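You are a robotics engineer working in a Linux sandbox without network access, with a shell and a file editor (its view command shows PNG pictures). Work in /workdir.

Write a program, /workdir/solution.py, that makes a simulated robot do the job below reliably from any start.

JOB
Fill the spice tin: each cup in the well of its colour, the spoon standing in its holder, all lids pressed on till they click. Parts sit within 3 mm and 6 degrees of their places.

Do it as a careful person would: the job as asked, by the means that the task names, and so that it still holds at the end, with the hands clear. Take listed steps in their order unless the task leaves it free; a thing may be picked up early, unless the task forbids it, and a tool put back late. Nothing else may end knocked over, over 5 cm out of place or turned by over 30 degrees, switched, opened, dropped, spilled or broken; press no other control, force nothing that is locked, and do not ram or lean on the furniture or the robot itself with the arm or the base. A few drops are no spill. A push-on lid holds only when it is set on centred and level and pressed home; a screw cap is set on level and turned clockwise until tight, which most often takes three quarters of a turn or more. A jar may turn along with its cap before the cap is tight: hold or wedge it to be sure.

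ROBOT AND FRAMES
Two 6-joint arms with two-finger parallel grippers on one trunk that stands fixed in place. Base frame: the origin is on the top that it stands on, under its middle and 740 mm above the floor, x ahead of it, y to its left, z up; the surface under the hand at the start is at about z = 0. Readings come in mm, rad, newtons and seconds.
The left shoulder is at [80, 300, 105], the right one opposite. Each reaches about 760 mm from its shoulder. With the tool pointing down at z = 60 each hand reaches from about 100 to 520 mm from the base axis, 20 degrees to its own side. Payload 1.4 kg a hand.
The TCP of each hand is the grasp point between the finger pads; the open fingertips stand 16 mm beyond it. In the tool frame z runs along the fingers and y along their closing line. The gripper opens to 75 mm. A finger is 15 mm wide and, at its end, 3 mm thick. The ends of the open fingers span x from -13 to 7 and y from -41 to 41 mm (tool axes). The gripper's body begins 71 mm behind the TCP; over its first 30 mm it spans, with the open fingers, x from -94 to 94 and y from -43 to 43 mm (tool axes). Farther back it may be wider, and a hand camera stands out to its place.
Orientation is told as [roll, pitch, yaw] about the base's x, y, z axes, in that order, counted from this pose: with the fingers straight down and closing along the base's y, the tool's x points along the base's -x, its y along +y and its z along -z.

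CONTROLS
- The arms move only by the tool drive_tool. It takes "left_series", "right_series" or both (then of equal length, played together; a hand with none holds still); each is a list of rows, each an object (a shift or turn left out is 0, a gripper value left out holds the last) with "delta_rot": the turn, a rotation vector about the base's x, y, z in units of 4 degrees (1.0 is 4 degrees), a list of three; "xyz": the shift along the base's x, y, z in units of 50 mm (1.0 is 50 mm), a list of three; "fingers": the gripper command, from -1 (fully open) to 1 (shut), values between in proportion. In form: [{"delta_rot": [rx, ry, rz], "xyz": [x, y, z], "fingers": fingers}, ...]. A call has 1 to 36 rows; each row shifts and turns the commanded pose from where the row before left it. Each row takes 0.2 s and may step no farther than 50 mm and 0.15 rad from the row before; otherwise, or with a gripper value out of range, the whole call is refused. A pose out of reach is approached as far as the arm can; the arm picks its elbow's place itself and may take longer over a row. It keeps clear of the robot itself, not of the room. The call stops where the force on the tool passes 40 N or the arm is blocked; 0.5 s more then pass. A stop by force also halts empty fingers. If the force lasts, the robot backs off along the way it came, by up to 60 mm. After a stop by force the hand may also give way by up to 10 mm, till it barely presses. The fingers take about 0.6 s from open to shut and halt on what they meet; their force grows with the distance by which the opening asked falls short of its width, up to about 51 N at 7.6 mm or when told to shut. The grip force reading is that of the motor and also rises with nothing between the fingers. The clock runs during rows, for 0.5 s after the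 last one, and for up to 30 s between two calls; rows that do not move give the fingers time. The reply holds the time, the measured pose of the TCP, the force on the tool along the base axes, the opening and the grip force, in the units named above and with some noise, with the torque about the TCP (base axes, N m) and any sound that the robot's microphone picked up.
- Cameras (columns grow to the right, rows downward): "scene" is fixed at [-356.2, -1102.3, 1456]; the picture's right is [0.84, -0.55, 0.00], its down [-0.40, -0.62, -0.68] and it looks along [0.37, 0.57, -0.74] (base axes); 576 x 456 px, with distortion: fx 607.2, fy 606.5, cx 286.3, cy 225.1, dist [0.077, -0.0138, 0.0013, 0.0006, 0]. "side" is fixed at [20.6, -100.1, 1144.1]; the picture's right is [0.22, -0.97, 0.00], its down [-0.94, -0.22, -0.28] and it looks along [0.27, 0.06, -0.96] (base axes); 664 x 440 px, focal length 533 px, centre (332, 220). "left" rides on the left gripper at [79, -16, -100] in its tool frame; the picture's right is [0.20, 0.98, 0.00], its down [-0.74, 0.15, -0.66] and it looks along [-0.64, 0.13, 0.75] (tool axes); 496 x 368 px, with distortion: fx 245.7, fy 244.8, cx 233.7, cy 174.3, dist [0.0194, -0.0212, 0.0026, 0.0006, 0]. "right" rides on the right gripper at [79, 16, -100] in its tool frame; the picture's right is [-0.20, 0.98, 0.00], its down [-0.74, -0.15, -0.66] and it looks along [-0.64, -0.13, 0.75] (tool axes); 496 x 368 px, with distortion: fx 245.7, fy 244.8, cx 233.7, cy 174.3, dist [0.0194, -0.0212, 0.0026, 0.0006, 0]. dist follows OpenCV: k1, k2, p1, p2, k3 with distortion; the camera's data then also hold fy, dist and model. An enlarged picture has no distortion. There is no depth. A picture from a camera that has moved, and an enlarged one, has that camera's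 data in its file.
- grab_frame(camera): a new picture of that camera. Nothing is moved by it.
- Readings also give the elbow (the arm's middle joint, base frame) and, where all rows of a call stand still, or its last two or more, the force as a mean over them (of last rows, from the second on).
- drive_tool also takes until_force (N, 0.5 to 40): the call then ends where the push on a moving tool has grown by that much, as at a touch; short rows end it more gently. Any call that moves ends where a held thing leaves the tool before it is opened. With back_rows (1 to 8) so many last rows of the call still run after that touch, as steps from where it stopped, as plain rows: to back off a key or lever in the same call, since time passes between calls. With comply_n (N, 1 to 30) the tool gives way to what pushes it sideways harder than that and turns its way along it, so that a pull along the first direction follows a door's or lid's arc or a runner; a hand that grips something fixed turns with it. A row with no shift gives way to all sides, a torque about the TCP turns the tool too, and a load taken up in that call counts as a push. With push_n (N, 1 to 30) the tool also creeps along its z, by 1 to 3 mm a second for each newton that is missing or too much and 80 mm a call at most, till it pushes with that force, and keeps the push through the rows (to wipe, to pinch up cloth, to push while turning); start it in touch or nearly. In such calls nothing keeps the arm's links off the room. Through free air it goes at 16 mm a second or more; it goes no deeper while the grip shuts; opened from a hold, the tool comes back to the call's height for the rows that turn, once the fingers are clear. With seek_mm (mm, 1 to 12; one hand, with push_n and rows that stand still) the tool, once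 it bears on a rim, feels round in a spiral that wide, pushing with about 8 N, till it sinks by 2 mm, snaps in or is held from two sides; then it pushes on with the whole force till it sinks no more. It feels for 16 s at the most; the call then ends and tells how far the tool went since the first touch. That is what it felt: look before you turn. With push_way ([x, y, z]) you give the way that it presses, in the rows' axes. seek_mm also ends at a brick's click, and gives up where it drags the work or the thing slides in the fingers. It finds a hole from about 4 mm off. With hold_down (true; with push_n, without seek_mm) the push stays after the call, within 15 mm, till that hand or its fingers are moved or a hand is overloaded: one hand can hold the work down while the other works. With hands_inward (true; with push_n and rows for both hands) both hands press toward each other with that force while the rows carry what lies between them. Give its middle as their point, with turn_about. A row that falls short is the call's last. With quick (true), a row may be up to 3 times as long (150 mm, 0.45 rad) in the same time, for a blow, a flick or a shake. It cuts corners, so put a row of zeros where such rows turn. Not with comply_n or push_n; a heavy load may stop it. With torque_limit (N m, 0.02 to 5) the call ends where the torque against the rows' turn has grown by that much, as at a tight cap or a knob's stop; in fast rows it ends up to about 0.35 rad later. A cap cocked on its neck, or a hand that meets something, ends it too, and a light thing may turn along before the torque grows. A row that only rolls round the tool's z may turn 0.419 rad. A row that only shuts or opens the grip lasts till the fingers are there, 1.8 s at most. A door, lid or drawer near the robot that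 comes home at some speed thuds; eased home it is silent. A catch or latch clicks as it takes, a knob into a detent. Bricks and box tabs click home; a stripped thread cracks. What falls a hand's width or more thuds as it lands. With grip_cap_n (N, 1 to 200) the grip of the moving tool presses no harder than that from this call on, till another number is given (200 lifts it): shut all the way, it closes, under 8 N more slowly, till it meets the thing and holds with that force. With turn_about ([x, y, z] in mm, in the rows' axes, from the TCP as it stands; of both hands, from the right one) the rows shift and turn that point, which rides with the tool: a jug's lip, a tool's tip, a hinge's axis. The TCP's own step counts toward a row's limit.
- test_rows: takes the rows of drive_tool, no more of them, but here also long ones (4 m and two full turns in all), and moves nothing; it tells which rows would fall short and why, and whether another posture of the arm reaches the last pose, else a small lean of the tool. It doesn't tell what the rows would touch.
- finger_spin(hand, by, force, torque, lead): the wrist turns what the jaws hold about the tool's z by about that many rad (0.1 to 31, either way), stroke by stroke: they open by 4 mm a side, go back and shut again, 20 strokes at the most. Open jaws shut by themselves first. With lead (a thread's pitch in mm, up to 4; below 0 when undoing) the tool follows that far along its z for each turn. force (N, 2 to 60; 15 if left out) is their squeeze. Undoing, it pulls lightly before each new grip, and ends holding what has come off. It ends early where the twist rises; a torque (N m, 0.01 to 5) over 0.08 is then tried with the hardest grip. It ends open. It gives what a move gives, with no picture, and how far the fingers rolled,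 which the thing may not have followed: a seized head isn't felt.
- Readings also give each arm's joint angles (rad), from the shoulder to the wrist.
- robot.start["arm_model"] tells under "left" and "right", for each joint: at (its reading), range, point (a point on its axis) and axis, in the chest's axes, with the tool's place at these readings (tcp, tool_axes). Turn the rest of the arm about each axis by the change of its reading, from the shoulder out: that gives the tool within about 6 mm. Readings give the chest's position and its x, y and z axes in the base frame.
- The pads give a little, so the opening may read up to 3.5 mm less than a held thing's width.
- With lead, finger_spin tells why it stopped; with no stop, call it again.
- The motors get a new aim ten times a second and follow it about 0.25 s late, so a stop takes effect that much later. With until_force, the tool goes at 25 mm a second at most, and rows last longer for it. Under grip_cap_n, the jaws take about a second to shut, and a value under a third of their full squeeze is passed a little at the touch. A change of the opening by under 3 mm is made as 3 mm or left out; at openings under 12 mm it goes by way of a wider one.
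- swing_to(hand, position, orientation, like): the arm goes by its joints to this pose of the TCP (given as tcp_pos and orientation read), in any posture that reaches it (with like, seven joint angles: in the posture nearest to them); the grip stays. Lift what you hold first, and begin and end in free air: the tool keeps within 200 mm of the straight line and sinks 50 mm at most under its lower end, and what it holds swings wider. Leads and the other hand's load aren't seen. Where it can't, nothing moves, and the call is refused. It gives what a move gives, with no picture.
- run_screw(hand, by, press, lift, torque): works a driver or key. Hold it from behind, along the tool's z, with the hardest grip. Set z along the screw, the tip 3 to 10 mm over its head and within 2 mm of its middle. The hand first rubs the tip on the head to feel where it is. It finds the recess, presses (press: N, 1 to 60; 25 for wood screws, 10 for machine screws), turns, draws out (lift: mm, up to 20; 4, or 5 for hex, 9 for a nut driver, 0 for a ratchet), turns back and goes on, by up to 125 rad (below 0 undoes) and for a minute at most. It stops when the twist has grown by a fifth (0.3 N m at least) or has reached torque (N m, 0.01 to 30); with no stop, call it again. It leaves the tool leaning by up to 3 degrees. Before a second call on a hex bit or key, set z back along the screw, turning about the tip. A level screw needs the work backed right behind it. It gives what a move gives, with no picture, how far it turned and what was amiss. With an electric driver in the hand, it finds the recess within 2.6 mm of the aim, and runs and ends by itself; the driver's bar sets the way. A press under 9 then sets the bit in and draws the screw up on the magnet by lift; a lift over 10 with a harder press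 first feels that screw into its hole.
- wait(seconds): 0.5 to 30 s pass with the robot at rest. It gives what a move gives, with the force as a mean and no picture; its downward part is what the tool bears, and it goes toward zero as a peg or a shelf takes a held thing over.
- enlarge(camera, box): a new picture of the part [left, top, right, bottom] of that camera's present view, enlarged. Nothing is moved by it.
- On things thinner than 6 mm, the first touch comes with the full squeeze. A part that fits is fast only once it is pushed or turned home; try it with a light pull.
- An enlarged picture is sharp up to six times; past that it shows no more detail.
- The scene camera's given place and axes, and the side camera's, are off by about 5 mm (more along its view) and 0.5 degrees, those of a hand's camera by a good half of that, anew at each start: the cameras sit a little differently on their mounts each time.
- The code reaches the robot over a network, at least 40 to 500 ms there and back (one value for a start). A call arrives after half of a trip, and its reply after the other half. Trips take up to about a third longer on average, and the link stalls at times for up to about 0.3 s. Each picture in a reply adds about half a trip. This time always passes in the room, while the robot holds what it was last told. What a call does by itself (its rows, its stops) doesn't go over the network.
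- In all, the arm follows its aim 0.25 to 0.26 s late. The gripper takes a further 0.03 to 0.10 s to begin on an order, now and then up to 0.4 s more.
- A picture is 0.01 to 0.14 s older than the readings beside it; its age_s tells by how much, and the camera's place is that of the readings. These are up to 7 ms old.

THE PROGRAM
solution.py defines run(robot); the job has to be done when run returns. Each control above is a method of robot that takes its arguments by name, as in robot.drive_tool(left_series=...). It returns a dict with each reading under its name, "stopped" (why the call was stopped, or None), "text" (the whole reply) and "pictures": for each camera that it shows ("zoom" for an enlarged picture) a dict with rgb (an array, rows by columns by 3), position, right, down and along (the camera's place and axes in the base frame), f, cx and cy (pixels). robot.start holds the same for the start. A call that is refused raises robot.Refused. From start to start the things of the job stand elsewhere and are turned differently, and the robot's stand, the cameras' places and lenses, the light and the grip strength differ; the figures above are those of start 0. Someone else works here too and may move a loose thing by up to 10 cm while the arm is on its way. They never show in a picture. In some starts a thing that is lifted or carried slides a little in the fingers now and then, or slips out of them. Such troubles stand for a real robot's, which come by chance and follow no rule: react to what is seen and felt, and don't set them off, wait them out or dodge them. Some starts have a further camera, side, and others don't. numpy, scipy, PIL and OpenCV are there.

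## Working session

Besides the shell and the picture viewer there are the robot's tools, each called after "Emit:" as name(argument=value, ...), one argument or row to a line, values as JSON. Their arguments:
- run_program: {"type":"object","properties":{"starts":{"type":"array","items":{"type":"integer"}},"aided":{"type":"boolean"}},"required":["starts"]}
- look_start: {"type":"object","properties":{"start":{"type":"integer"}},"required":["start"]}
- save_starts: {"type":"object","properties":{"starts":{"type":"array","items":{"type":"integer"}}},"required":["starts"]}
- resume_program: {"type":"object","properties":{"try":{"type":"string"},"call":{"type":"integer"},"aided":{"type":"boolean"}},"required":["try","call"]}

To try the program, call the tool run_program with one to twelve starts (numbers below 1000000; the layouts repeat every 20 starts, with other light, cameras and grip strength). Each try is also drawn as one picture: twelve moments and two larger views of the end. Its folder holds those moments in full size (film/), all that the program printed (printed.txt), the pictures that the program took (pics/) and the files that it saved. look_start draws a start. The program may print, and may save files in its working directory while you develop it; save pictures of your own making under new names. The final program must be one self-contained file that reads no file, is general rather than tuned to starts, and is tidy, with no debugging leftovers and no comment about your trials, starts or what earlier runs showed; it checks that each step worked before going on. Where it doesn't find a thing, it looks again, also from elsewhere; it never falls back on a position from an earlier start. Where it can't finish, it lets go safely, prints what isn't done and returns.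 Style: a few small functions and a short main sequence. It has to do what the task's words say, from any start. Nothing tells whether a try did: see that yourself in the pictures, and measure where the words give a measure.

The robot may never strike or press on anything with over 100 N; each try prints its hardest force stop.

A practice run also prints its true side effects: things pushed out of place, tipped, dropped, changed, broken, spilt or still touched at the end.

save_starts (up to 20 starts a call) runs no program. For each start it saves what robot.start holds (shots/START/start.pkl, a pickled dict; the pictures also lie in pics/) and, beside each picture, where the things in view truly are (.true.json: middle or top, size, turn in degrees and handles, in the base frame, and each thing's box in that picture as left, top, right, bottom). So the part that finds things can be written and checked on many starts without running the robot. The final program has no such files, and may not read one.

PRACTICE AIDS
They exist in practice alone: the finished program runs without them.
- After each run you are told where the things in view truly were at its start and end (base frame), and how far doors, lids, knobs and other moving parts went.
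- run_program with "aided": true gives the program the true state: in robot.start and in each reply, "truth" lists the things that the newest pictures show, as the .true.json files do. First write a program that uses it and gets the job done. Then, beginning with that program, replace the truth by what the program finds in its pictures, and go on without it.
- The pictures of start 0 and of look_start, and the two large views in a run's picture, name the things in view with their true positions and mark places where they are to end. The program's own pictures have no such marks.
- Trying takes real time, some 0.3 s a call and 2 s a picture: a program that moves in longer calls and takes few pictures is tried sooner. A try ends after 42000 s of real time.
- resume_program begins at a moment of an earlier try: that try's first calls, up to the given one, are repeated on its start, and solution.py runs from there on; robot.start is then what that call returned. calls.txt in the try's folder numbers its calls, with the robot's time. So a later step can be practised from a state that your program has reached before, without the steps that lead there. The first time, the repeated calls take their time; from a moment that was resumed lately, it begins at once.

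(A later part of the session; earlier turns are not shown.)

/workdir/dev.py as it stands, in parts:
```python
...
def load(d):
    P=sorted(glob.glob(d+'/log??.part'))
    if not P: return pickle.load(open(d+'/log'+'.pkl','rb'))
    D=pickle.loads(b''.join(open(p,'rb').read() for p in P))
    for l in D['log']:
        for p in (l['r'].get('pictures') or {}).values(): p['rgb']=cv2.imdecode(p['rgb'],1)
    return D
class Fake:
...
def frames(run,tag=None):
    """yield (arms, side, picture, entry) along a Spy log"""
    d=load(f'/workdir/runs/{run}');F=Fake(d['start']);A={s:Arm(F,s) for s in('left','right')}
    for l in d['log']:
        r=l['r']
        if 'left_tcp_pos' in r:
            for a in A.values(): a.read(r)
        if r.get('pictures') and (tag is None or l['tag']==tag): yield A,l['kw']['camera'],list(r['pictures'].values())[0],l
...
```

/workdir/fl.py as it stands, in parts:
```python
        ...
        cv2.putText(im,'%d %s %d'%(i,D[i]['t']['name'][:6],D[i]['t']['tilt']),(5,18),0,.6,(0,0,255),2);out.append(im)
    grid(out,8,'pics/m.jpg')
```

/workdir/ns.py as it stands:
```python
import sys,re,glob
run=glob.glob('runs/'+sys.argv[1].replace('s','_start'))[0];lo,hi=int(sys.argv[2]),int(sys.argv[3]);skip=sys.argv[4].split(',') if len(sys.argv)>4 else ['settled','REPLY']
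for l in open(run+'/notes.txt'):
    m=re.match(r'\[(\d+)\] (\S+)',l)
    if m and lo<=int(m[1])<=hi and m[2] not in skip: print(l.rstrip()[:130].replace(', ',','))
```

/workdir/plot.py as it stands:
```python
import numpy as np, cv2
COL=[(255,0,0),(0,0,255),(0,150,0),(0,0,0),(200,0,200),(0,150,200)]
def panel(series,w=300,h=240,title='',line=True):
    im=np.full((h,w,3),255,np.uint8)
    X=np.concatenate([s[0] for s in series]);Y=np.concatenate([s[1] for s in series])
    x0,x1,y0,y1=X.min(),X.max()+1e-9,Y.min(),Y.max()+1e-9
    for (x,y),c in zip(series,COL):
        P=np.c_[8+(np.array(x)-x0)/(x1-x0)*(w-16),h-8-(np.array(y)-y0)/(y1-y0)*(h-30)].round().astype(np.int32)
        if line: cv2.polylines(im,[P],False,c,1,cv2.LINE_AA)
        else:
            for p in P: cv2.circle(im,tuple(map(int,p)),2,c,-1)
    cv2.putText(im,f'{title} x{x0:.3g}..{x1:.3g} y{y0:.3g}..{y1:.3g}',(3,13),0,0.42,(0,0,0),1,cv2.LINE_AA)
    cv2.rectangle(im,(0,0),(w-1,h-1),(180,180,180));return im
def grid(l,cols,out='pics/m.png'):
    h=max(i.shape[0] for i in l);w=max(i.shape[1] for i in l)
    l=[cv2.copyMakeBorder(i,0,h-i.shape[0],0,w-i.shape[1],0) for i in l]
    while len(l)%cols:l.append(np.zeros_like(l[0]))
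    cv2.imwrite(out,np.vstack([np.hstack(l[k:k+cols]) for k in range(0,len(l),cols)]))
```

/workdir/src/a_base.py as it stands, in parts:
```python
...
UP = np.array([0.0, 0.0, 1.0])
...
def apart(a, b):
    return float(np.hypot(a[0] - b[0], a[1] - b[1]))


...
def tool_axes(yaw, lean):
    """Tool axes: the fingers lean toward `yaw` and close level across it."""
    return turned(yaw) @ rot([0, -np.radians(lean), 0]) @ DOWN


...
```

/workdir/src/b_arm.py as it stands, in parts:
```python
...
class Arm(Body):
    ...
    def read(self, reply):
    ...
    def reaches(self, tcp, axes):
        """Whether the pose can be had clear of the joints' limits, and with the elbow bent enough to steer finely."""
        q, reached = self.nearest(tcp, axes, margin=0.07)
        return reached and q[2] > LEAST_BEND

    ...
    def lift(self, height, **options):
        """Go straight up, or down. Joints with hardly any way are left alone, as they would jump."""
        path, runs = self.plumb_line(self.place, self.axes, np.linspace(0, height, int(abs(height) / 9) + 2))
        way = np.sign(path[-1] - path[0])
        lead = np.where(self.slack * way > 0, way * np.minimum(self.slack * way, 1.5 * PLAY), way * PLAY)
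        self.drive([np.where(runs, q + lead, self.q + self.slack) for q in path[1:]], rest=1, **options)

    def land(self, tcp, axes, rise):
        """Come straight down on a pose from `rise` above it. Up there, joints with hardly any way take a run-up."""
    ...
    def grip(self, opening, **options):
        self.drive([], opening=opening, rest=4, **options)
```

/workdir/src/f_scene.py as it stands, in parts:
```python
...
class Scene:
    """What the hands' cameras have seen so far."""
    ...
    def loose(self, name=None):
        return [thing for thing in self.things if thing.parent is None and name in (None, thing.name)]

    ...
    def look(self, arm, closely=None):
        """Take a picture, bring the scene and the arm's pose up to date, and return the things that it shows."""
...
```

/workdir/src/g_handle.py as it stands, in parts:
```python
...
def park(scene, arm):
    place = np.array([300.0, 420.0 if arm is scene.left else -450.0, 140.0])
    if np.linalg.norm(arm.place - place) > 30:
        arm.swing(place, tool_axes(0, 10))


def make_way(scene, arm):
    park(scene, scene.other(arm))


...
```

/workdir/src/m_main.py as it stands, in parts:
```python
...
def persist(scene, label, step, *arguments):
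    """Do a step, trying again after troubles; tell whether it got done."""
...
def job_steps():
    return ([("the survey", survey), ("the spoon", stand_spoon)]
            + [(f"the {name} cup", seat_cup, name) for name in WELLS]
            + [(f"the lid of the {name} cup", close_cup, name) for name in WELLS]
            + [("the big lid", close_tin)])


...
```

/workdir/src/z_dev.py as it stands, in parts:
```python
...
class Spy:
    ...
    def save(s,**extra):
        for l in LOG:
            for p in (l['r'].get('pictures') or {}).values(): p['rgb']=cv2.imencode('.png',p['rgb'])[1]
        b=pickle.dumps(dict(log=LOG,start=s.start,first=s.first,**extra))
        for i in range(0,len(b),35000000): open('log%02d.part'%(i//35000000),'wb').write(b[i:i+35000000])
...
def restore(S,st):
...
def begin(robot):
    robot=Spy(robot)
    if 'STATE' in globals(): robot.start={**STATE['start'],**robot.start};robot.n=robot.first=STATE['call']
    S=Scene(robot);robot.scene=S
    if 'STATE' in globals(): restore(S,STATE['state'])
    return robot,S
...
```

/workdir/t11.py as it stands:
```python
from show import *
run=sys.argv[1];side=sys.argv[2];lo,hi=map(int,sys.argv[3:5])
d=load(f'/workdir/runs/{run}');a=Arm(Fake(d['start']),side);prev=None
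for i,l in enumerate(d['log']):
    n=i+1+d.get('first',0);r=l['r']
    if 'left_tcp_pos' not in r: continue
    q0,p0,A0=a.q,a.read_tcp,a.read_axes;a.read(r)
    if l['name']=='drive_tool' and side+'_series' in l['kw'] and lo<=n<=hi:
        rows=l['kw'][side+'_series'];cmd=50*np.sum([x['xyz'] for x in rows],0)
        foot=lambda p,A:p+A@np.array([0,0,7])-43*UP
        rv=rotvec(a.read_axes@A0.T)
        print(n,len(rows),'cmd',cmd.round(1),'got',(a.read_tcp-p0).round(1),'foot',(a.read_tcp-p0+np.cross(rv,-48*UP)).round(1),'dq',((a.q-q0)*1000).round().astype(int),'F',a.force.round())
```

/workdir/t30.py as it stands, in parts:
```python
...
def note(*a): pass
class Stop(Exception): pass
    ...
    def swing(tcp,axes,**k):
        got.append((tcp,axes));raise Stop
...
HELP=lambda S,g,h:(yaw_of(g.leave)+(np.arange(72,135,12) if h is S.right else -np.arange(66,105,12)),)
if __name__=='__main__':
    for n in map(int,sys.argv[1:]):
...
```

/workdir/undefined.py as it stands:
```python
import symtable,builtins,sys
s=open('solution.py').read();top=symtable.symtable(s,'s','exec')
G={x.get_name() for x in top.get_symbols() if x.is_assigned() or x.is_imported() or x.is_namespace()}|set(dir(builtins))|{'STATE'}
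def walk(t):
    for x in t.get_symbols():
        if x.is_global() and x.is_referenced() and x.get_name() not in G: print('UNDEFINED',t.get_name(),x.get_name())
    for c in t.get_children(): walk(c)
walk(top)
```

```bash
cd /workdir && cat x5.py x6.py build.sh; cat src/z_dev.py; cat > x9.py <<'E'
def run(robot):
    robot,S=begin(robot)
    a=S.right;park(S,S.left)
    for p,y in [((251,-192),34),((166,-246),16),((177,-296),9),((175,-221),12),((133,-152),18),((158,-143),15),((154,-299),0),((140,-299),0),((140,-250),-25),((140,-350),25)]:
        t=np.array([*p,180.]);ok=a.reaches(t,tool_axes(y,33))
        try:
            if ok: a.swing(t,tool_axes(y,33))
            print(p,y,ok,(a.place-t).round(),a.force)
        except Trouble as e: print(p,y,e)
E
./build.sh x9.py
```

```text
def run(robot):
    robot,S=begin(robot)
    try:
        done=[t.name for t in S.packed() if t.seated]+['lid of the '+t.parent.name for t in S.packed('lid') if t.seated]+['survey']*('STATE' in globals())
        steps=[s for s in job_steps() if s[0][4:].replace(' cup','') not in done]
        while steps and persist(S,*steps[0]): steps.pop(0)
        persist(S,'parking',park_both)
        note('END',[s[0] for s in steps][:1])
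    finally: robot.save()
def run(robot):
    robot,S=begin(robot)
    try:
        if 'STATE' not in globals(): survey(S)
        stand_spoon(S)
        park(S,S.left);park(S,S.right)
    except Trouble as e: note('TROUBLE',e)
    finally: robot.save()
#!/bin/sh
# build.sh [experiment.py]
cd /workdir && cat src/[a-y]*.py src/z_dev.py "$@" > solution.py && python -c "import ast;ast.parse(open('solution.py').read())" && wc -l solution.py
python undefined.py
import pickle
LOG=[]
class Spy:
    """dev only: records every call"""
    def __init__(s,robot): s.r=robot; s.start=robot.start; s.Refused=robot.Refused; s.tag=''; s.scene=None; s.n=0; s.first=0
    def __getattr__(s,name):
        f=getattr(s.r,name)
        def call(**kw):
            r=f(**kw);s.n+=1;SPY[0]=s
            st=snap(s.scene) if name=='grab_frame' and s.scene else None
            LOG.append(dict(name=name,kw=kw,tag=s.tag,r={k:v for k,v in r.items()},state=st))
            if r.get('stopped') or (name=='drive_tool' and any(w in r['text'].lower() for w in('click','sound','thud','heard'))): note('REPLY',r.get('stopped'),r.get('heard'))
            return r
        return call
    def save(s,**extra):
        for l in LOG:
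            for p in (l['r'].get('pictures') or {}).values(): p['rgb']=cv2.imencode('.png',p['rgb'])[1]
        b=pickle.dumps(dict(log=LOG,start=s.start,first=s.first,**extra))
        for i in range(0,len(b),35000000): open('log%02d.part'%(i//35000000),'wb').write(b[i:i+35000000])
SPY=[None]
def snap(S):
    ix={id(t):i for i,t in enumerate(S.things)}
    def par(t):
        p=t.parent
        return None if p is None else ix[id(p)] if id(p) in ix else (p.parent.side,p.place.copy(),p.axes.copy())
    return dict(spots=set(S.spots),more=[(t.light,t.proof,t.seated) for t in S.things],gain={a.side:a.gain for a in(S.left,S.right)},things=[(t.name,t.place.copy(),t.axes.copy(),par(t)) for t in S.things],arms={a.side:(a.skew,a.shift,a.mount,a.yaw_doubt,a.slack.copy(),(S.last_look.get(a,[None])[0],a.looked)) for a in(S.left,S.right)},sums={a.side:a.tilt_sums.copy() for a in(S.left,S.right)})
def note(*a):
    t=' '.join(map(str,['[%d]'%(SPY[0].n if SPY[0] else 0),*[np.round(x,1).tolist() if isinstance(x,(np.ndarray,float)) else x for x in a]]))
    if SPY[0]: open('notes.txt','a').write(t+'\n')
    if not SPY[0] or a[0] in('TROUBLE','END'): print(t[:150],flush=True)
def report(t): note("TROUBLE",t[13:])
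def restore(S,st):
    A={'left':S.left,'right':S.right};S.things=[]
    for n,p,a,par in st['things']:
        sh={'tin':TIN,'lid':LID,'big lid':BIG_LID,'spoon':SPOON}.get(n,CUP);S.things.append(Thing(n,sh,p,a) if n!='spoon' else Spoon(n,SPOON if par is not None else SPOON_IN_STAND,p,a))
    for a in A.values(): a.held=None
    S.spots=st.get('spots',set())
    for i,t in enumerate(S.things): t.light,t.proof,t.seated=st['more'][i] if 'more' in st else (0.,2.,isinstance(st['things'][i][3],int))
    for t,(n,p,a,par) in zip(S.things,st['things']):
        if isinstance(par,int): t.parent=S.things[par]
        elif par: t.parent=Body(par[1],par[2],A[par[0]]);A[par[0]].held=t
    S.tin=next(iter(S.loose('tin')),None)
    for s,a in A.items():
        a.skew,a.shift,a.mount,a.yaw_doubt,a.slack,ll=st['arms'][s];a.place,a.axes=a.read_tcp+a.shift,a.skew@a.read_axes
        S.last_look.pop(a,None)
        if 'gain' in st: a.gain=st['gain'][s]
        a.looked=np.full(6,np.inf) if ll[1] is None else ll[1]
        if ll[0] is not None: S.last_look[a]=(ll[0],{})
        a.tilt_sums=st['sums'][s].copy() if 'sums' in st else np.r_[np.c_[1e3*np.eye(2),np.zeros((2,6)),1e3*rotvec(a.skew)[:2]],1e6*np.eye(8,9)[2:]]
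def begin(robot):
    robot=Spy(robot)
    if 'STATE' in globals(): robot.start={**STATE['start'],**robot.start};robot.n=robot.first=STATE['call']
    S=Scene(robot);robot.scene=S
    if 'STATE' in globals(): restore(S,STATE['state'])
    return robot,S
def true(S,thing):
    T=[l['r'] for l in LOG[-3:] if 'truth' in l['r']]
    if not T: return ''
    T=T[-1]['truth'];tin=[t for t in T if t['name']=='round spice tin']
    if not tin: return ''
    c,A=np.array(tin[0]['centre']),turned(tin[0]['yaw']+90)
    L=sorted([t for t in T if thing.name in t['name'].replace('clear ','') and apart(t['centre'],c)<110],key=lambda t:apart(t['centre'],thing.pose()[0]))[:1]
    return ' '.join('TRUE %s z%g t%s'%(((t['centre']-c)@A)[:2].round(1).tolist(),t['foot_top_z'][0],t.get('tilt')) for t in L)
1558 solution.py
```

Emit:
run_program(
  starts=[1],
  aided=true,
)

```text
start 1: the program ran to its end; ended at 23 s after 9 calls; force stops 0; side effects: none; picture: runs/038_start1/film.png
truly, at the start (base frame, mm): round spice tin middle [345.0, -199.0, 25.0], turned -89.0 degrees; little brass spoon middle [412.0, 263.0, 30.0], turned -89.0 degrees; mustard cup middle [207.0, -16.0, 25.0], turned -89.0 degrees; masoor cup middle [206.0, 76.0, 25.0], turned -89.0 degrees; turmeric cup middle [205.0, 168.0, 25.0], turned -89.0 degrees; fennel cup middle [203.0, 260.0, 25.0], turned -89.0 degrees; cumin cup middle [311.0, -14.0, 25.0], turned -89.0 degrees; chilli cup middle [310.0, 78.0, 25.0], turned -89.0 degrees; urad cup middle [309.0, 170.0, 25.0], turned -89.0 degrees; clear cup lid middle [307.0, 262.0, 16.0], turned -89.0 degrees; clear cup lid middle [415.0, -13.0, 16.0], turned -89.0 degrees; clear cup lid middle [414.0, 79.0, 16.0], turned -89.0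 degrees; clear cup lid middle [413.0, 171.0, 16.0], turned -89.0 degrees; clear cup lid middle [197.0, -387.0, 16.0], turned -92.0 degrees; clear cup lid middle [301.0, -391.0, 16.0], turned -92.0 degrees; clear cup lid middle [405.0, -394.0, 16.0], turned -92.0 degrees
truly, at the end (base frame, mm): round spice tin middle [345.0, -199.0, 25.0], turned -89.0 degrees; little brass spoon middle [412.0, 263.0, 30.0], turned -89.0 degrees; mustard cup middle [207.0, -16.0, 25.0], turned -89.0 degrees; masoor cup middle [206.0, 76.0, 25.0], turned -89.0 degrees; turmeric cup middle [205.0, 168.0, 25.0], turned -89.0 degrees; fennel cup middle [203.0, 260.0, 25.0], turned -89.0 degrees; cumin cup middle [311.0, -14.0, 25.0], turned -89.0 degrees; chilli cup middle [310.0, 78.0, 25.0], turned -89.0 degrees; urad cup middle [309.0, 170.0, 25.0], turned -89.0 degrees; clear cup lid middle [307.0, 262.0, 16.0], turned -89.0 degrees; clear cup lid middle [415.0, -13.0, 16.0], turned -89.0 degrees; clear cup lid middle [414.0, 79.0, 16.0], turned -89.0 degrees; clear cup lid middle [413.0, 171.0, 16.0], turned -89.0 degrees; clear cup lid middle [197.0, -387.0, 16.0], turned -92.0 degrees; clear cup lid middle [301.0, -391.0, 16.0], turned -92.0 degrees; clear cup lid middle [405.0, -394.0, 16.0], turned -92.0 degrees
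(251, -192) 34 True [-2. -1.  1.] [1.5 0.8 1.8]
(166, -246) 16 True [-0. -0. -1.] [ 1.8 -1.   2.1]
(177, -296) 9 True [ 1. -0. -1.] [ 0.3  1.4 -2.7]
(175, -221) 12 True [ 1.  0. -1.] [ 1.  -2.2 -1.9]
(133, -152) 18 True [-2.  1. -2.] [ 1.4 -1.4 -1.7]
(158, -143) 15 True [ 1.  0. -2.] [-0.7 -0.4 -2.1]
(154, -299) 0 True [-0. -0.  1.] [-0.1 -0.5  1.5]
(140, -299) 0 True [ 1. -0.  3.] [-0.1  0.6 -0.4]
(140, -250) -25 False [  1. -49.   3.] [-0.1  0.6 -0.4]
(140, -350) 25 False [ 1. 51.  3.] [-0.1  0.6 -0.4]
```

```bash
cd /workdir; cat > x10.py <<'E'
def drag(S,move):
    a=S.right;make_way(S,a);tin=S.tin;was=tin.place.copy()
    ax=tool_axes(0,12);p=lambda:tin.place+[0,95.5,46]
    a.swing(p()+UP*70,ax,opening=30);S.look(a,tin)
    a.land(p(),ax,60);a.grip(0,grip_cap_n=30)
    try: a.swing(a.place+[*move,2],ax)
    except Trouble as e: note('TROUBLE drag',e)
    a.grip(30);a.lift(80);park(S,a)
def run(robot):
    robot,S=begin(robot)
    try:
        steps=job_steps();persist(S,*steps.pop(0))
        if S.tin.place[0]>325: drag(S,(-92,0))
        while steps and persist(S,*steps[0]): steps.pop(0)
        persist(S,'parking',park_both)
        note('END',[s[0] for s in steps][:1])
    finally: robot.save()
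E
./build.sh x10.py
```

```text
1566 solution.py
```

Emit:
run_program(
  starts=[119,41,24,32,29,26],
  aided=true,
)

```text
start 119: the program ran to its end; ended at 1844 s after 994 calls; force stops 0; side effects: none; picture: runs/039_start119/film.png
truly, at the start (base frame, mm): round spice tin middle [310.0, -105.0, 25.0], turned -85.0 degrees; little brass spoon middle [398.0, 365.0, 30.0], turned -91.0 degrees; mustard cup middle [184.0, 94.0, 25.0], turned -91.0 degrees; masoor cup middle [186.0, 186.0, 25.0], turned -91.0 degrees; turmeric cup middle [188.0, 278.0, 25.0], turned -91.0 degrees; fennel cup middle [190.0, 370.0, 25.0], turned -91.0 degrees; cumin cup middle [288.0, 92.0, 25.0], turned -91.0 degrees; chilli cup middle [290.0, 184.0, 25.0], turned -91.0 degrees; urad cup middle [292.0, 275.0, 25.0], turned -91.0 degrees; clear cup lid middle [294.0, 367.0, 16.0], turned -91.0 degrees; clear cup lid middle [392.0, 89.0, 16.0], turned -91.0 degrees; clear cup lid middle [394.0, 181.0, 16.0], turned -91.0 degrees; clear cup lid middle [396.0, 273.0, 16.0], turned -91.0 degrees; clear cup lid middle [198.0, -298.0, 16.0], turned -88.0 degrees; clear cup lid middle [302.0, -294.0, 16.0], turned -88.0 degrees; clear cup lid middle [406.0, -291.0, 16.0], turned -88.0 degrees
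truly, at the end (base frame, mm): round spice tin middle [311.0, -106.0, 25.0], turned -85.0 degrees; little brass spoon middle [391.0, -98.0, 38.0], turned -24.0 degrees; mustard cup middle [360.0, -71.0, 25.0], turned -118.0 degrees; masoor cup middle [255.0, -80.0, 25.0], turned 129.0 degrees; turmeric cup middle [311.0, -106.0, 25.0], turned -123.0 degrees; fennel cup middle [305.0, -46.0, 25.0], turned -168.0 degrees; cumin cup middle [261.0, -142.0, 25.0], turned -137.0 degrees; chilli cup middle [316.0, -167.0, 25.0], turned -126.0 degrees; urad cup middle [366.0, -131.0, 25.0], turned 148.0 degrees; clear cup lid middle [255.0, -80.0, 53.0], turned 158.0 degrees; clear cup lid middle [316.0, -167.0, 53.0], turned -167.0 degrees; clear cup lid middle [261.0, -142.0, 53.0], turned -170.0 degrees; clear cup lid middle [305.0, -46.0, 53.0], turned -176.0 degrees; clear cup lid middle [311.0, -106.0, 53.0], turned -25.0 degrees; clear cup lid middle [366.0, -131.0, 53.0], turned -58.0 degrees; clear cup lid middle [360.0, -71.0, 53.0], turned -51.0 degrees
[940] TROUBLE the big lid: the right hand does not get to [312. -98. 111.]
[994] END []

start 41: the program ran to its end; ended at 968 s after 636 calls; force stops 0; side effects: none; picture: runs/039_start41/film.png
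truly, at the start (base frame, mm): round spice tin middle [345.0, -199.0, 25.0], turned -89.0 degrees; little brass spoon middle [412.0, 263.0, 30.0], turned -89.0 degrees; mustard cup middle [207.0, -16.0, 25.0], turned -89.0 degrees; masoor cup middle [206.0, 76.0, 25.0], turned -89.0 degrees; turmeric cup middle [205.0, 168.0, 25.0], turned -89.0 degrees; fennel cup middle [203.0, 260.0, 25.0], turned -89.0 degrees; cumin cup middle [311.0, -14.0, 25.0], turned -89.0 degrees; chilli cup middle [310.0, 78.0, 25.0], turned -89.0 degrees; urad cup middle [309.0, 170.0, 25.0], turned -89.0 degrees; clear cup lid middle [307.0, 262.0, 16.0], turned -89.0 degrees; clear cup lid middle [414.0, 79.0, 16.0], turned -89.0 degrees; clear cup lid middle [413.0, 171.0, 16.0], turned -89.0 degrees; clear cup lid middle [197.0, -387.0, 16.0], turned -92.0 degrees; clear cup lid middle [301.0, -391.0, 16.0], turned -92.0 degrees; clear cup lid middle [405.0, -394.0, 16.0], turned -92.0 degrees; big window lid middle [292.0, -565.0, 30.0], turned -92.0 degrees
truly, at the end (base frame, mm): round spice tin middle [264.0, -176.0, 25.0], turned -90.0 degrees; little brass spoon middle [347.0, -178.0, 38.0], turned -50.0 degrees; mustard cup middle [317.0, -146.0, 25.0], turned -109.0 degrees; masoor cup middle [212.0, -145.0, 25.0], turned 176.0 degrees; turmeric cup middle [264.0, -177.0, 25.0], turned -131.0 degrees; fennel cup middle [264.0, -115.0, 25.0], turned -121.0 degrees; cumin cup middle [211.0, -207.0, 25.0], turned -124.0 degrees; chilli cup middle [265.0, -237.0, 25.0], turned -75.0 degrees; urad cup middle [317.0, -206.0, 25.0], turned 176.0 degrees; clear cup lid middle [307.0, 262.0, 16.0], turned -89.0 degrees; clear cup lid middle [265.0, -237.0, 53.0], turned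 -131.0 degrees; clear cup lid middle [211.0, -207.0, 53.0], turned -161.0 degrees; clear cup lid middle [317.0, -146.0, 53.0], turned -13.0 degrees; clear cup lid middle [264.0, -177.0, 53.0], turned -44.0 degrees; clear cup lid middle [317.0, -206.0, 53.0], turned -57.0 degrees; big window lid middle [292.0, -565.0, 30.0], turned -92.0 degrees
[89] TROUBLE the spoon: the spoon is not seen at its holder
[635] TROUBLE the lid of the fennel cup: the lid is not where the right hand can take it
[635] TROUBLE the lid of the fennel cup: there is no way to move the lid
[635] TROUBLE the lid of the fennel cup: there is no way to move the lid
[635] TROUBLE the lid of the fennel cup: there is no way to move the lid
[635] TROUBLE the lid of the fennel cup: there is no way to move the lid
[635] TROUBLE the lid of the fennel cup: there is no way to move the lid
[636] END ['the lid of the fennel cup']

start 24: the program ran to its end; ended at 1403 s after 733 calls; force stops 0; side effects: none; picture: runs/039_start24/film.png
truly, at the start (base frame, mm): round spice tin middle [361.0, -272.0, 25.0], turned -89.0 degrees; little brass spoon middle [447.0, 208.0, 30.0], turned -88.0 degrees; mustard cup middle [250.0, -76.0, 25.0], turned -88.0 degrees; masoor cup middle [246.0, 16.0, 25.0], turned -88.0 degrees; turmeric cup middle [242.0, 108.0, 25.0], turned -88.0 degrees; fennel cup middle [239.0, 200.0, 25.0], turned -88.0 degrees; cumin cup middle [354.0, -72.0, 25.0], turned -88.0 degrees; chilli cup middle [350.0, 20.0, 25.0], turned -88.0 degrees; urad cup middle [346.0, 112.0, 25.0], turned -88.0 degrees; clear cup lid middle [343.0, 204.0, 16.0], turned -88.0 degrees; clear cup lid middle [458.0, -68.0, 16.0], turned -88.0 degrees; clear cup lid middle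 [454.0, 24.0, 16.0], turned -88.0 degrees; clear cup lid middle [450.0, 116.0, 16.0], turned -88.0 degrees; clear cup lid middle [240.0, -447.0, 16.0], turned -89.0 degrees; clear cup lid middle [344.0, -445.0, 16.0], turned -89.0 degrees; clear cup lid middle [448.0, -442.0, 16.0], turned -89.0 degrees
truly, at the end (base frame, mm): round spice tin middle [285.0, -267.0, 25.0], turned -86.0 degrees; little brass spoon middle [366.0, -260.0, 38.0], turned -178.0 degrees; mustard cup middle [336.0, -233.0, 25.0], turned -88.0 degrees; masoor cup middle [230.0, -240.0, 25.0], turned -174.0 degrees; turmeric cup middle [285.0, -266.0, 25.0], turned -143.0 degrees; fennel cup middle [280.0, -206.0, 25.0], turned 142.0 degrees; cumin cup middle [235.0, -303.0, 25.0], turned -94.0 degrees; chilli cup middle [290.0, -328.0, 25.0], turned -62.0 degrees; urad cup middle [340.0, -293.0, 25.0], turned -179.0 degrees; clear cup lid middle [230.0, -240.0, 53.0], turned 163.0 degrees; clear cup lid middle [336.0, -233.0, 53.0], turned -103.0 degrees; clear cup lid middle [290.0, -328.0, 53.0], turned 180.0 degrees; clear cup lid middle [280.0, -206.0, 53.0], turned -154.0 degrees; clear cup lid middle [285.0, -266.0, 53.0], turned -47.0 degrees; clear cup lid middle [340.0, -293.0, 53.0], turned -63.0 degrees; clear cup lid middle [235.0, -303.0, 53.0], turned -95.0 degrees
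[472] TROUBLE the lid of the chilli cup: the lid is not to be seen
[733] END []

start 32: the program ran to its end; ended at 1343 s after 840 calls; force stops 0; side effects: none; picture: runs/039_start32/film.png
truly, at the start (base frame, mm): round spice tin middle [375.0, -151.0, 25.0], turned -96.0 degrees; little brass spoon middle [455.0, 309.0, 30.0], turned -95.0 degrees; mustard cup middle [225.0, 51.0, 25.0], turned -95.0 degrees; masoor cup middle [233.0, 142.0, 25.0], turned -95.0 degrees; turmeric cup middle [240.0, 234.0, 25.0], turned -95.0 degrees; fennel cup middle [247.0, 326.0, 25.0], turned -95.0 degrees; cumin cup middle [329.0, 42.0, 25.0], turned -95.0 degrees; chilli cup middle [336.0, 134.0, 25.0], turned -95.0 degrees; urad cup middle [344.0, 226.0, 25.0], turned -95.0 degrees; clear cup lid middle [351.0, 318.0, 16.0], turned -95.0 degrees; clear cup lid middle [433.0, 34.0, 16.0], turned -95.0 degrees; clear cup lid middle [440.0, 126.0, 16.0], turned -95.0 degrees; clear cup lid middle [447.0, 218.0, 16.0], turned -95.0 degrees; clear cup lid middle [249.0, -339.0, 16.0], turned -90.0 degrees; clear cup lid middle [353.0, -338.0, 16.0], turned -90.0 degrees; clear cup lid middle [457.0, -337.0, 16.0], turned -90.0 degrees
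truly, at the end (base frame, mm): round spice tin middle [303.0, -148.0, 25.0], turned -95.0 degrees; little brass spoon middle [386.0, -156.0, 38.0], turned -43.0 degrees; mustard cup middle [358.0, -123.0, 25.0], turned -119.0 degrees; masoor cup middle [253.0, -112.0, 25.0], turned 160.0 degrees; turmeric cup middle [303.0, -149.0, 25.0], turned 178.0 degrees; fennel cup middle [309.0, -88.0, 25.0], turned -140.0 degrees; cumin cup middle [248.0, -174.0, 25.0], turned -135.0 degrees; chilli cup middle [298.0, -209.0, 25.0], turned -131.0 degrees; urad cup middle [354.0, -185.0, 25.0], turned 137.0 degrees; clear cup lid middle [253.0, -112.0, 53.0], turned 161.0 degrees; clear cup lid middle [298.0, -209.0, 53.0], turned -115.0 degrees; clear cup lid middle [248.0, -174.0, 53.0], turned 178.0 degrees; clear cup lid middle [309.0, -88.0, 53.0], turned 179.0 degrees; clear cup lid middle [354.0, -185.0, 53.0], turned -50.0 degrees; clear cup lid middle [303.0, -149.0, 53.0], turned -48.0 degrees; clear cup lid middle [358.0, -123.0, 53.0], turned -53.0 degrees
[840] END []

start 29: the program ran to its end; ended at 1332 s after 795 calls; force stops 0; side effects: none; picture: runs/039_start29/film.png
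truly, at the start (base frame, mm): round spice tin middle [404.0, -248.0, 25.0], turned -88.0 degrees; little brass spoon middle [464.0, 210.0, 30.0], turned -92.0 degrees; mustard cup middle [243.0, -56.0, 25.0], turned -92.0 degrees; masoor cup middle [247.0, 36.0, 25.0], turned -92.0 degrees; turmeric cup middle [251.0, 127.0, 25.0], turned -92.0 degrees; fennel cup middle [255.0, 219.0, 25.0], turned -92.0 degrees; cumin cup middle [347.0, -61.0, 25.0], turned -92.0 degrees; chilli cup middle [351.0, 31.0, 25.0], turned -92.0 degrees; urad cup middle [355.0, 123.0, 25.0], turned -92.0 degrees; clear cup lid middle [359.0, 215.0, 16.0], turned -92.0 degrees; clear cup lid middle [451.0, -65.0, 16.0], turned -92.0 degrees; clear cup lid middle [455.0, 27.0, 16.0], turned -92.0 degrees; clear cup lid middle [459.0, 118.0, 16.0], turned -92.0 degrees; clear cup lid middle [260.0, -425.0, 16.0], turned -90.0 degrees; clear cup lid middle [364.0, -425.0, 16.0], turned -90.0 degrees; clear cup lid middle [468.0, -425.0, 16.0], turned -90.0 degrees
truly, at the end (base frame, mm): round spice tin middle [329.0, -244.0, 25.0], turned -82.0 degrees; little brass spoon middle [408.0, -233.0, 38.0], turned -177.0 degrees; mustard cup middle [377.0, -207.0, 25.0], turned -92.0 degrees; masoor cup middle [273.0, -221.0, 25.0], turned 180.0 degrees; turmeric cup middle [329.0, -245.0, 25.0], turned -145.0 degrees; fennel cup middle [321.0, -184.0, 25.0], turned 110.0 degrees; cumin cup middle [280.0, -282.0, 25.0], turned -111.0 degrees; chilli cup middle [337.0, -305.0, 25.0], turned -64.0 degrees; urad cup middle [386.0, -268.0, 25.0], turned 82.0 degrees; clear cup lid middle [273.0, -221.0, 53.0], turned -176.0 degrees; clear cup lid middle [337.0, -305.0, 53.0], turned -123.0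 degrees; clear cup lid middle [280.0, -282.0, 53.0], turned -174.0 degrees; clear cup lid middle [321.0, -184.0, 53.0], turned -160.0 degrees; clear cup lid middle [329.0, -245.0, 53.0], turned -48.0 degrees; clear cup lid middle [386.0, -268.0, 53.0], turned -64.0 degrees; clear cup lid middle [377.0, -207.0, 53.0], turned -54.0 degrees
[199] TROUBLE the urad cup: stopped in row 7 (right hand): the held thing left the tool; the commanded pose is now the measured one
[205] TROUBLE the urad cup: the urad is not to be seen
[795] END []

start 26: the program ran to its end; ended at 1355 s after 816 calls; force stops 0; side effects: none; picture: runs/039_start26/film.png
truly, at the start (base frame, mm): round spice tin middle [384.0, -300.0, 25.0], turned -88.0 degrees; little brass spoon middle [439.0, 176.0, 30.0], turned -87.0 degrees; mustard cup middle [245.0, -111.0, 25.0], turned -87.0 degrees; masoor cup middle [240.0, -19.0, 25.0], turned -87.0 degrees; turmeric cup middle [236.0, 73.0, 25.0], turned -87.0 degrees; fennel cup middle [231.0, 165.0, 25.0], turned -87.0 degrees; cumin cup middle [349.0, -105.0, 25.0], turned -87.0 degrees; chilli cup middle [344.0, -14.0, 25.0], turned -87.0 degrees; urad cup middle [339.0, 78.0, 25.0], turned -87.0 degrees; clear cup lid middle [335.0, 170.0, 16.0], turned -87.0 degrees; clear cup lid middle [453.0, -100.0, 16.0], turned -87.0 degrees; clear cup lid middle [448.0, -8.0, 16.0], turned -87.0 degrees; clear cup lid middle [443.0, 84.0, 16.0], turned -87.0 degrees; clear cup lid middle [243.0, -489.0, 16.0], turned -90.0 degrees; clear cup lid middle [347.0, -488.0, 16.0], turned -90.0 degrees; clear cup lid middle [451.0, -488.0, 16.0], turned -90.0 degrees
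truly, at the end (base frame, mm): round spice tin middle [305.0, -299.0, 25.0], turned -85.0 degrees; little brass spoon middle [386.0, -292.0, 38.0], turned 180.0 degrees; mustard cup middle [355.0, -264.0, 25.0], turned -78.0 degrees; masoor cup middle [250.0, -273.0, 25.0], turned -169.0 degrees; turmeric cup middle [306.0, -299.0, 25.0], turned -155.0 degrees; fennel cup middle [300.0, -238.0, 25.0], turned 154.0 degrees; cumin cup middle [256.0, -335.0, 25.0], turned -104.0 degrees; chilli cup middle [311.0, -361.0, 25.0], turned 127.0 degrees; urad cup middle [360.0, -326.0, 25.0], turned -143.0 degrees; clear cup lid middle [300.0, -238.0, 53.0], turned -173.0 degrees; clear cup lid middle [311.0, -361.0, 53.0], turned -128.0 degrees; clear cup lid middle [256.0, -335.0, 53.0], turned -162.0 degrees; clear cup lid middle [250.0, -273.0, 53.0], turned 165.0 degrees; clear cup lid middle [306.0, -299.0, 53.0], turned -39.0 degrees; clear cup lid middle [360.0, -326.0, 53.0], turned -60.0 degrees; clear cup lid middle [355.0, -264.0, 53.0], turned -57.0 degrees
[329] TROUBLE the cumin cup: the cumin does not sit right
[816] END []
```

```bash
cd /workdir; python ns.py 039s41 590 640 | cut -c1-200; echo; python ns.py 039s119 925 960 | cut -c1-200; echo; python ns.py 039s26 312 340 | cut -c1-200; echo; python ns.py 039s41 78 100 | cut -c1-200
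```

```text
[593] over lid [-0.4,-1.6,18.8] -2.2
[594] down [-1.4,-1.5,0.6]
[597] gripped 11.8 [-1.3,0.2,0.9] [-0.3,-0.6,0.0]
[599] lifted [-1.8,-0.1,1.6] [-0.5,-0.2,0.1]
[602] top [-1.7,1.4,40.4] [-1.6,-0.2]
[609] mouth [-0.3,-0.3,8.9] [-0.4,0.0] TRUE [-53.0,-32.0] z50 t2
[612] sunk [-2.3,-1.1,2.7] [0.4,0.7] [-0.3,-0.6,12.9] TRUE [-54.0,-33.0] z43 t3
[620] mouth [1.2,-0.2,8.2] [0.3,-0.1] TRUE [-51.0,-32.0] z48 t3
[624] mouth [-0.2,0.5,9.1] [0.0,0.1] TRUE [-53.0,-31.0] z49 t3
[627] sunk [-0.2,-0.4,0.5] [1.1,0.3] [-0.2,0.0,11.3] TRUE [-53.0,-32.0] z41 t3
[630] press 10 [-1.1,-0.9,20.7] [211.5,-210.5,63.7]
[632] DONE the lid of the cumin cup
[632] fetch lid [187.0,-92.3,4.0] 10
[635] TROUBLE the lid of the fennel cup: the lid is not where the right hand can take it
[635] TROUBLE the lid of the fennel cup: there is no way to move the lid
[635] TROUBLE the lid of the fennel cup: there is no way to move the lid
[635] TROUBLE the lid of the fennel cup: there is no way to move the lid
[635] TROUBLE the lid of the fennel cup: there is no way to move the lid
[635] TROUBLE the lid of the fennel cup: there is no way to move the lid
[636] DONE parking
[636] END ['the lid of the fennel cup']

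[925] mouth [0.6,0.7,14.9] [-0.2,-0.1]
[927] sunk [0.7,-0.3,6.5] [-1.8,-1.8] [2.7,1.2,3.8]
[938] mouth [1.4,1.8,14.2] [-2.2,-1.2]
[940] TROUBLE the big lid: the right hand does not get to [312. -98. 111.]
[947] fetch big lid [295.9,-472.5,4.0] 10
[949] hover big lid [0.8,-0.4,0.0] 10 [0.0,0.0,-7.5]
[951] over big lid [-4.2,1.9,15.3] -6.2
[954] over big lid [-2.6,1.7,15.5] -6.5
[957] over big lid [-0.1,0.8,18.0] -6.5
[958] down [-2.6,1.7,-0.3]
[960] gripped 24.5 [-2.2,0.1,0.3] [0.0,-0.1,-0.0]

[318] mouth [-0.5,-3.1,14.8] [0.2,0.1] TRUE [-54.1,-33.4] z18 t0
[322] mouth [-0.8,-0.3,12.9] [0.3,-0.2] TRUE [-53.9,-31.4] z16 t1
[325] sunk [-0.4,0.1,0.2] [-0.1,-0.2] [-0.3,-0.1,9.1] TRUE [-53.9,-30.4] z4 t0
[329] seated cumin [-3.2,0.2,-9.1] 6.3 TRUE [-53.9,-30.4] z4 t0
[329] TROUBLE the cumin cup: the cumin does not sit right
[332] seated cumin [-2.7,-0.0,-8.5] 0.8 TRUE [-53.9,-30.4] z4 t0
[332] DONE the cumin cup
[332] relay fennel [219.4,160.9,4.0] [339.0,-25.0,4.0] 10 left
[336] hover fennel [9.6,-2.5,-0.0] 10 [-0.0,0.0,-1.4]
[339] over fennel [-1.2,3.4,14.6] -0.5

[89] watch [39.6,85.7] [0.5,6.2,-11.6] [False,False]
[89] TROUBLE the spoon: the spoon is not seen at its holder
```

View /workdir/runs/039_start41/film.png

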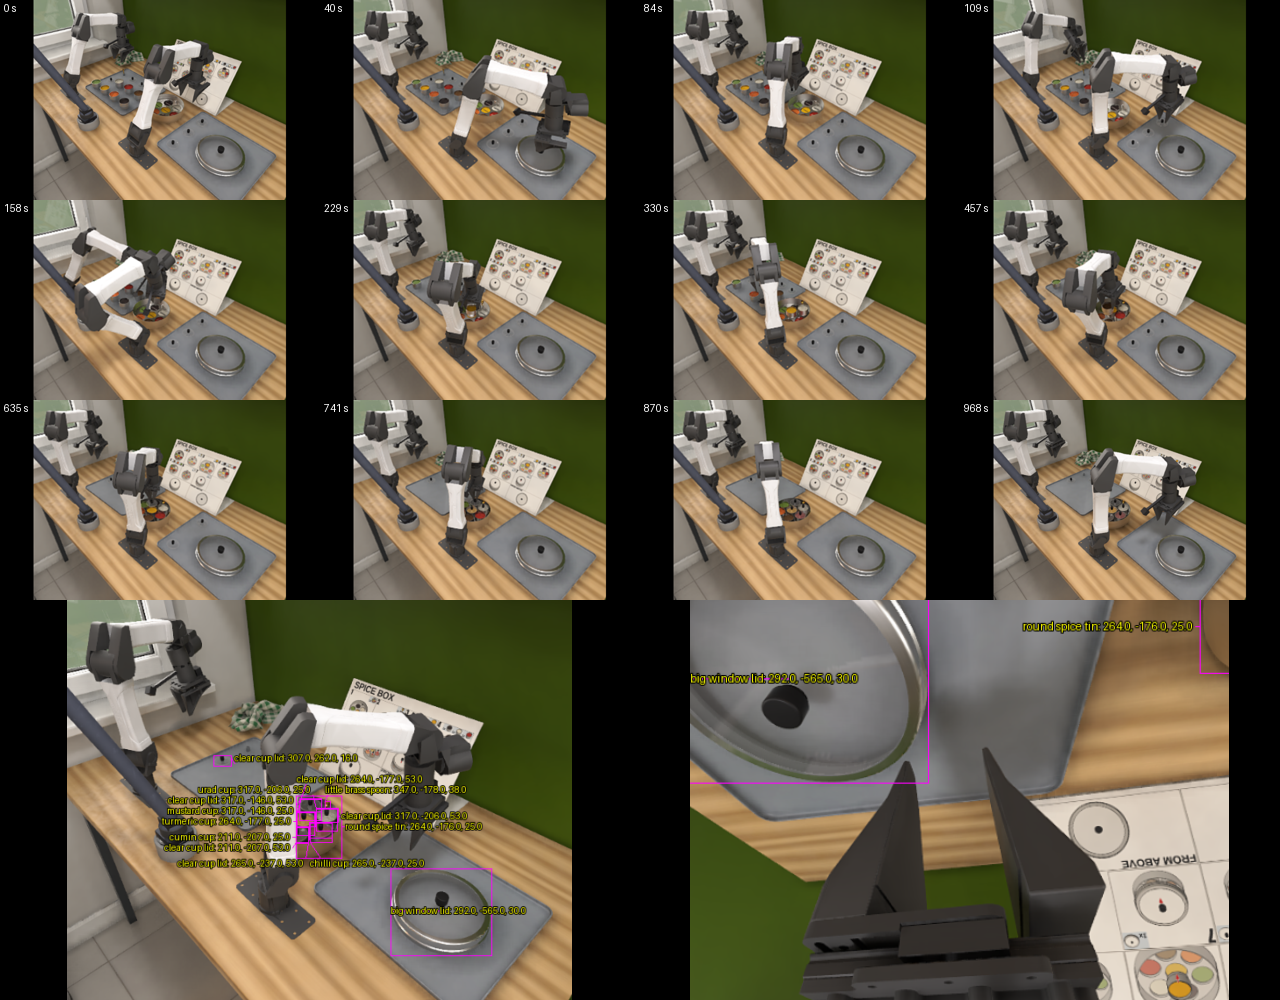

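```bash
cd /workdir && grep -E 'relay lid|fetch lid|TROUBLE' runs/039_start41/notes.txt | head -14 | cut -c1-150; cat > t31.py <<'E'
from dev import *
exec(open('src/z_dev.py').read())
def state_at(run,call):
    d=load('runs/'+run.replace('s','_start'));L=d['log'];S=Scene(Fake(d['start']))
    i=max(k for k in range(call) if L[k]['state'])
    r=[l['r'] for l in L[:i+1] if 'left_tcp_pos' in l['r']][-1]
    for a in(S.left,S.right): a.read(r)
    restore(S,L[i]['state']);return S,d,i
if __name__=='__main__':
    S,d,i=state_at('039s41',635);print(i)
    for t in S.loose(): print(t.name,t.place,t.proof,apart(t.place,S.tin.place))
    print([(u['name'],u['centre'],u.get('tilt')) for u in d['log'][i]['r']['truth'] if u['centre'][2]<24 or 'tin' in u['name']])
    grid([list(d['log'][k]['r']['pictures'].values())[0]['rgb'][...,::-1] for k in(i,i+1)],2,'pics/m.jpg')
E
python t31.py; python ns.py 039s119 895 925 | cut -c1-200; python t11.py 039_start119 right 925 942 | cut -c1-220
```

```text
[89] TROUBLE the spoon: the spoon is not seen at its holder
[401] fetch lid [301.0, -394.0, 4.0] 10
[440] fetch lid [404.7, -393.7, 4.0] 10
[476] fetch lid [193.5, -392.4, 4.0] 10
[514] fetch lid [416.4, -15.2, 4.0] 15
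[558] relay lid [417.1, 79.0, 4.0] [260.0, -23.0, 4.0] 10 left
[582] fetch lid [258.9, -17.8, 4.0] 10
[632] fetch lid [187.0, -92.3, 4.0] 10
[635] TROUBLE the lid of the fennel cup: the lid is not where the right hand can take it
[635] TROUBLE the lid of the fennel cup: there is no way to move the lid
[635] TROUBLE the lid of the fennel cup: there is no way to move the lid
[635] TROUBLE the lid of the fennel cup: there is no way to move the lid
[635] TROUBLE the lid of the fennel cup: there is no way to move the lid
[635] TROUBLE the lid of the fennel cup: there is no way to move the lid
633
lid [416.26 172.2    4.  ] 9.08584742850883 380.8305027993207
tin [ 267.17 -178.24    0.  ] 50.04985207055707 0.0
big lid [ 286.86 -552.08    4.  ] 2.076404579287268 374.35820279292744
mustard [ 338.77 -767.66    4.  ] 0.43162496053849836 593.758761009583
lid [312.61 257.17   4.  ] 10.650047188559494 437.77524457132654
lid [187.04 -92.27   4.  ] 0.4033609223678679 117.52333687130387
[('round spice tin', [264.0, -176.0, 25.0], 0), ('clear cup lid', [307.0, 262.0, 16.0], 0), ('clear cup lid', [413.0, 171.0, 16.0], 0)]
[895] mouth [1.0,1.5,13.3] [-1.1,-0.6]
[904] mouth [1.6,0.1,12.8] [-0.9,-0.7]
[911] mouth [-0.1,-0.4,14.5] [-0.1,-0.0]
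[913] sunk [0.6,-0.9,6.8] [-1.9,-1.6] [2.5,2.0,5.4]
[916] mouth [1.6,1.4,13.8] [-2.2,-1.4]
[925] mouth [0.6,0.7,14.9] [-0.2,-0.1]
926 4 cmd [  0.1   0.1 -18. ] got [-1.8 -2.  -8.1] foot [-1.4 -1.9 -8.1] dq [  1 -17  54 -44   5   2] F [3. 1. 4.]
928 7 cmd [ 1.1  0.9 54.6] got [ 1.   0.7 48.4] foot [ 1.   0.7 48.4] dq [   0   24 -224  204   -1   -2] F [-2. -3. -3.]
929 13 cmd [ -1.7  -1.  -36.7] got [  1.1   2.6 -42.2] foot [ -0.4   1.3 -42.2] dq [   3   31  131 -124    0    5] F [ 2.  2. -0.]
930 6 cmd [ 4.3  3.6 36.6] got [ 2.2  1.7 41.8] foot [ 2.4  1.7 41.8] dq [   1   27 -205  175    2   -1] F [-3. -3. -3.]
931 13 cmd [ -4.6  -4.2 -36. ] got [ -3.1  -2.  -40. ] foot [ -3.3  -2.2 -40. ] dq [   1  -29  201 -167    0    1] F [ 3.  2. -1.]
932 6 cmd [ 4.1  3.5 36.1] got [ 2.3  1.4 40.4] foot [ 2.4  1.5 40.4] dq [  -1   26 -198  168    0   -1] F [-3. -2. -4.]
933 13 cmd [ -4.3  -3.8 -36.2] got [ -2.7  -1.1 -40.9] foot [ -2.8  -1.2 -40.9] dq [   2  -26  200 -170    0    5] F [ 3.  2. -1.]
934 6 cmd [ 4.3  3.6 36.2] got [ 3.2  1.7 40.8] foot [ 3.3  1.8 40.8] dq [  -2   30 -204  171    0   -4] F [-3. -3. -4.]
935 13 cmd [ -4.5  -3.7 -36.2] got [ -1.2  -1.4 -40.9] foot [ -1.3  -1.7 -40.9] dq [   1  -20  193 -166    4    0] F [ 3.  2. -0.]
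936 6 cmd [ 5.8  4.9 36.2] got [ 3.5  2.  41.8] foot [ 3.6  2.1 41.8] dq [  -2   33 -213  176    0   -1] F [-3. -3. -5.]
937 13 cmd [ -6.3  -5.7 -36.1] got [ -5.2  -3.5 -42.6] foot [ -5.5  -3.3 -42.6] dq [  -2  -44  231 -185   -7    1] F [ 4.  3. -2.]
939 6 cmd [ 4.8  4.  35.1] got [ 3.7  2.1 40.8] foot [ 3.9  2.1 40.8] dq [  -1   31 -206  171    2   -1] F [-3. -2. -4.]
940 13 cmd [ -4.1  -4.6 -35.6] got [ 2.2 -1.4 -1.3] foot [ 1.4 -1.2 -1.3] dq [-13  13 -11   8 -14 -11] F [-3. -2. -4.]
941 2 cmd [ 1.9  1.6 -0.2] got [ 0.3 -0.2  0.7] foot [ 0.2 -0.1  0.7] dq [-3  2 -6  5 -4 -1] F [-3. -2. -4.]
942 17 cmd [ -13.3 -384.6    3.5] got [ -12.9 -378.2   -1.1] foot [ -14.9 -374.8   -1.1] dq [-1319   -84   126    -5   -68   -49] F [-3.  2. -3.]
```

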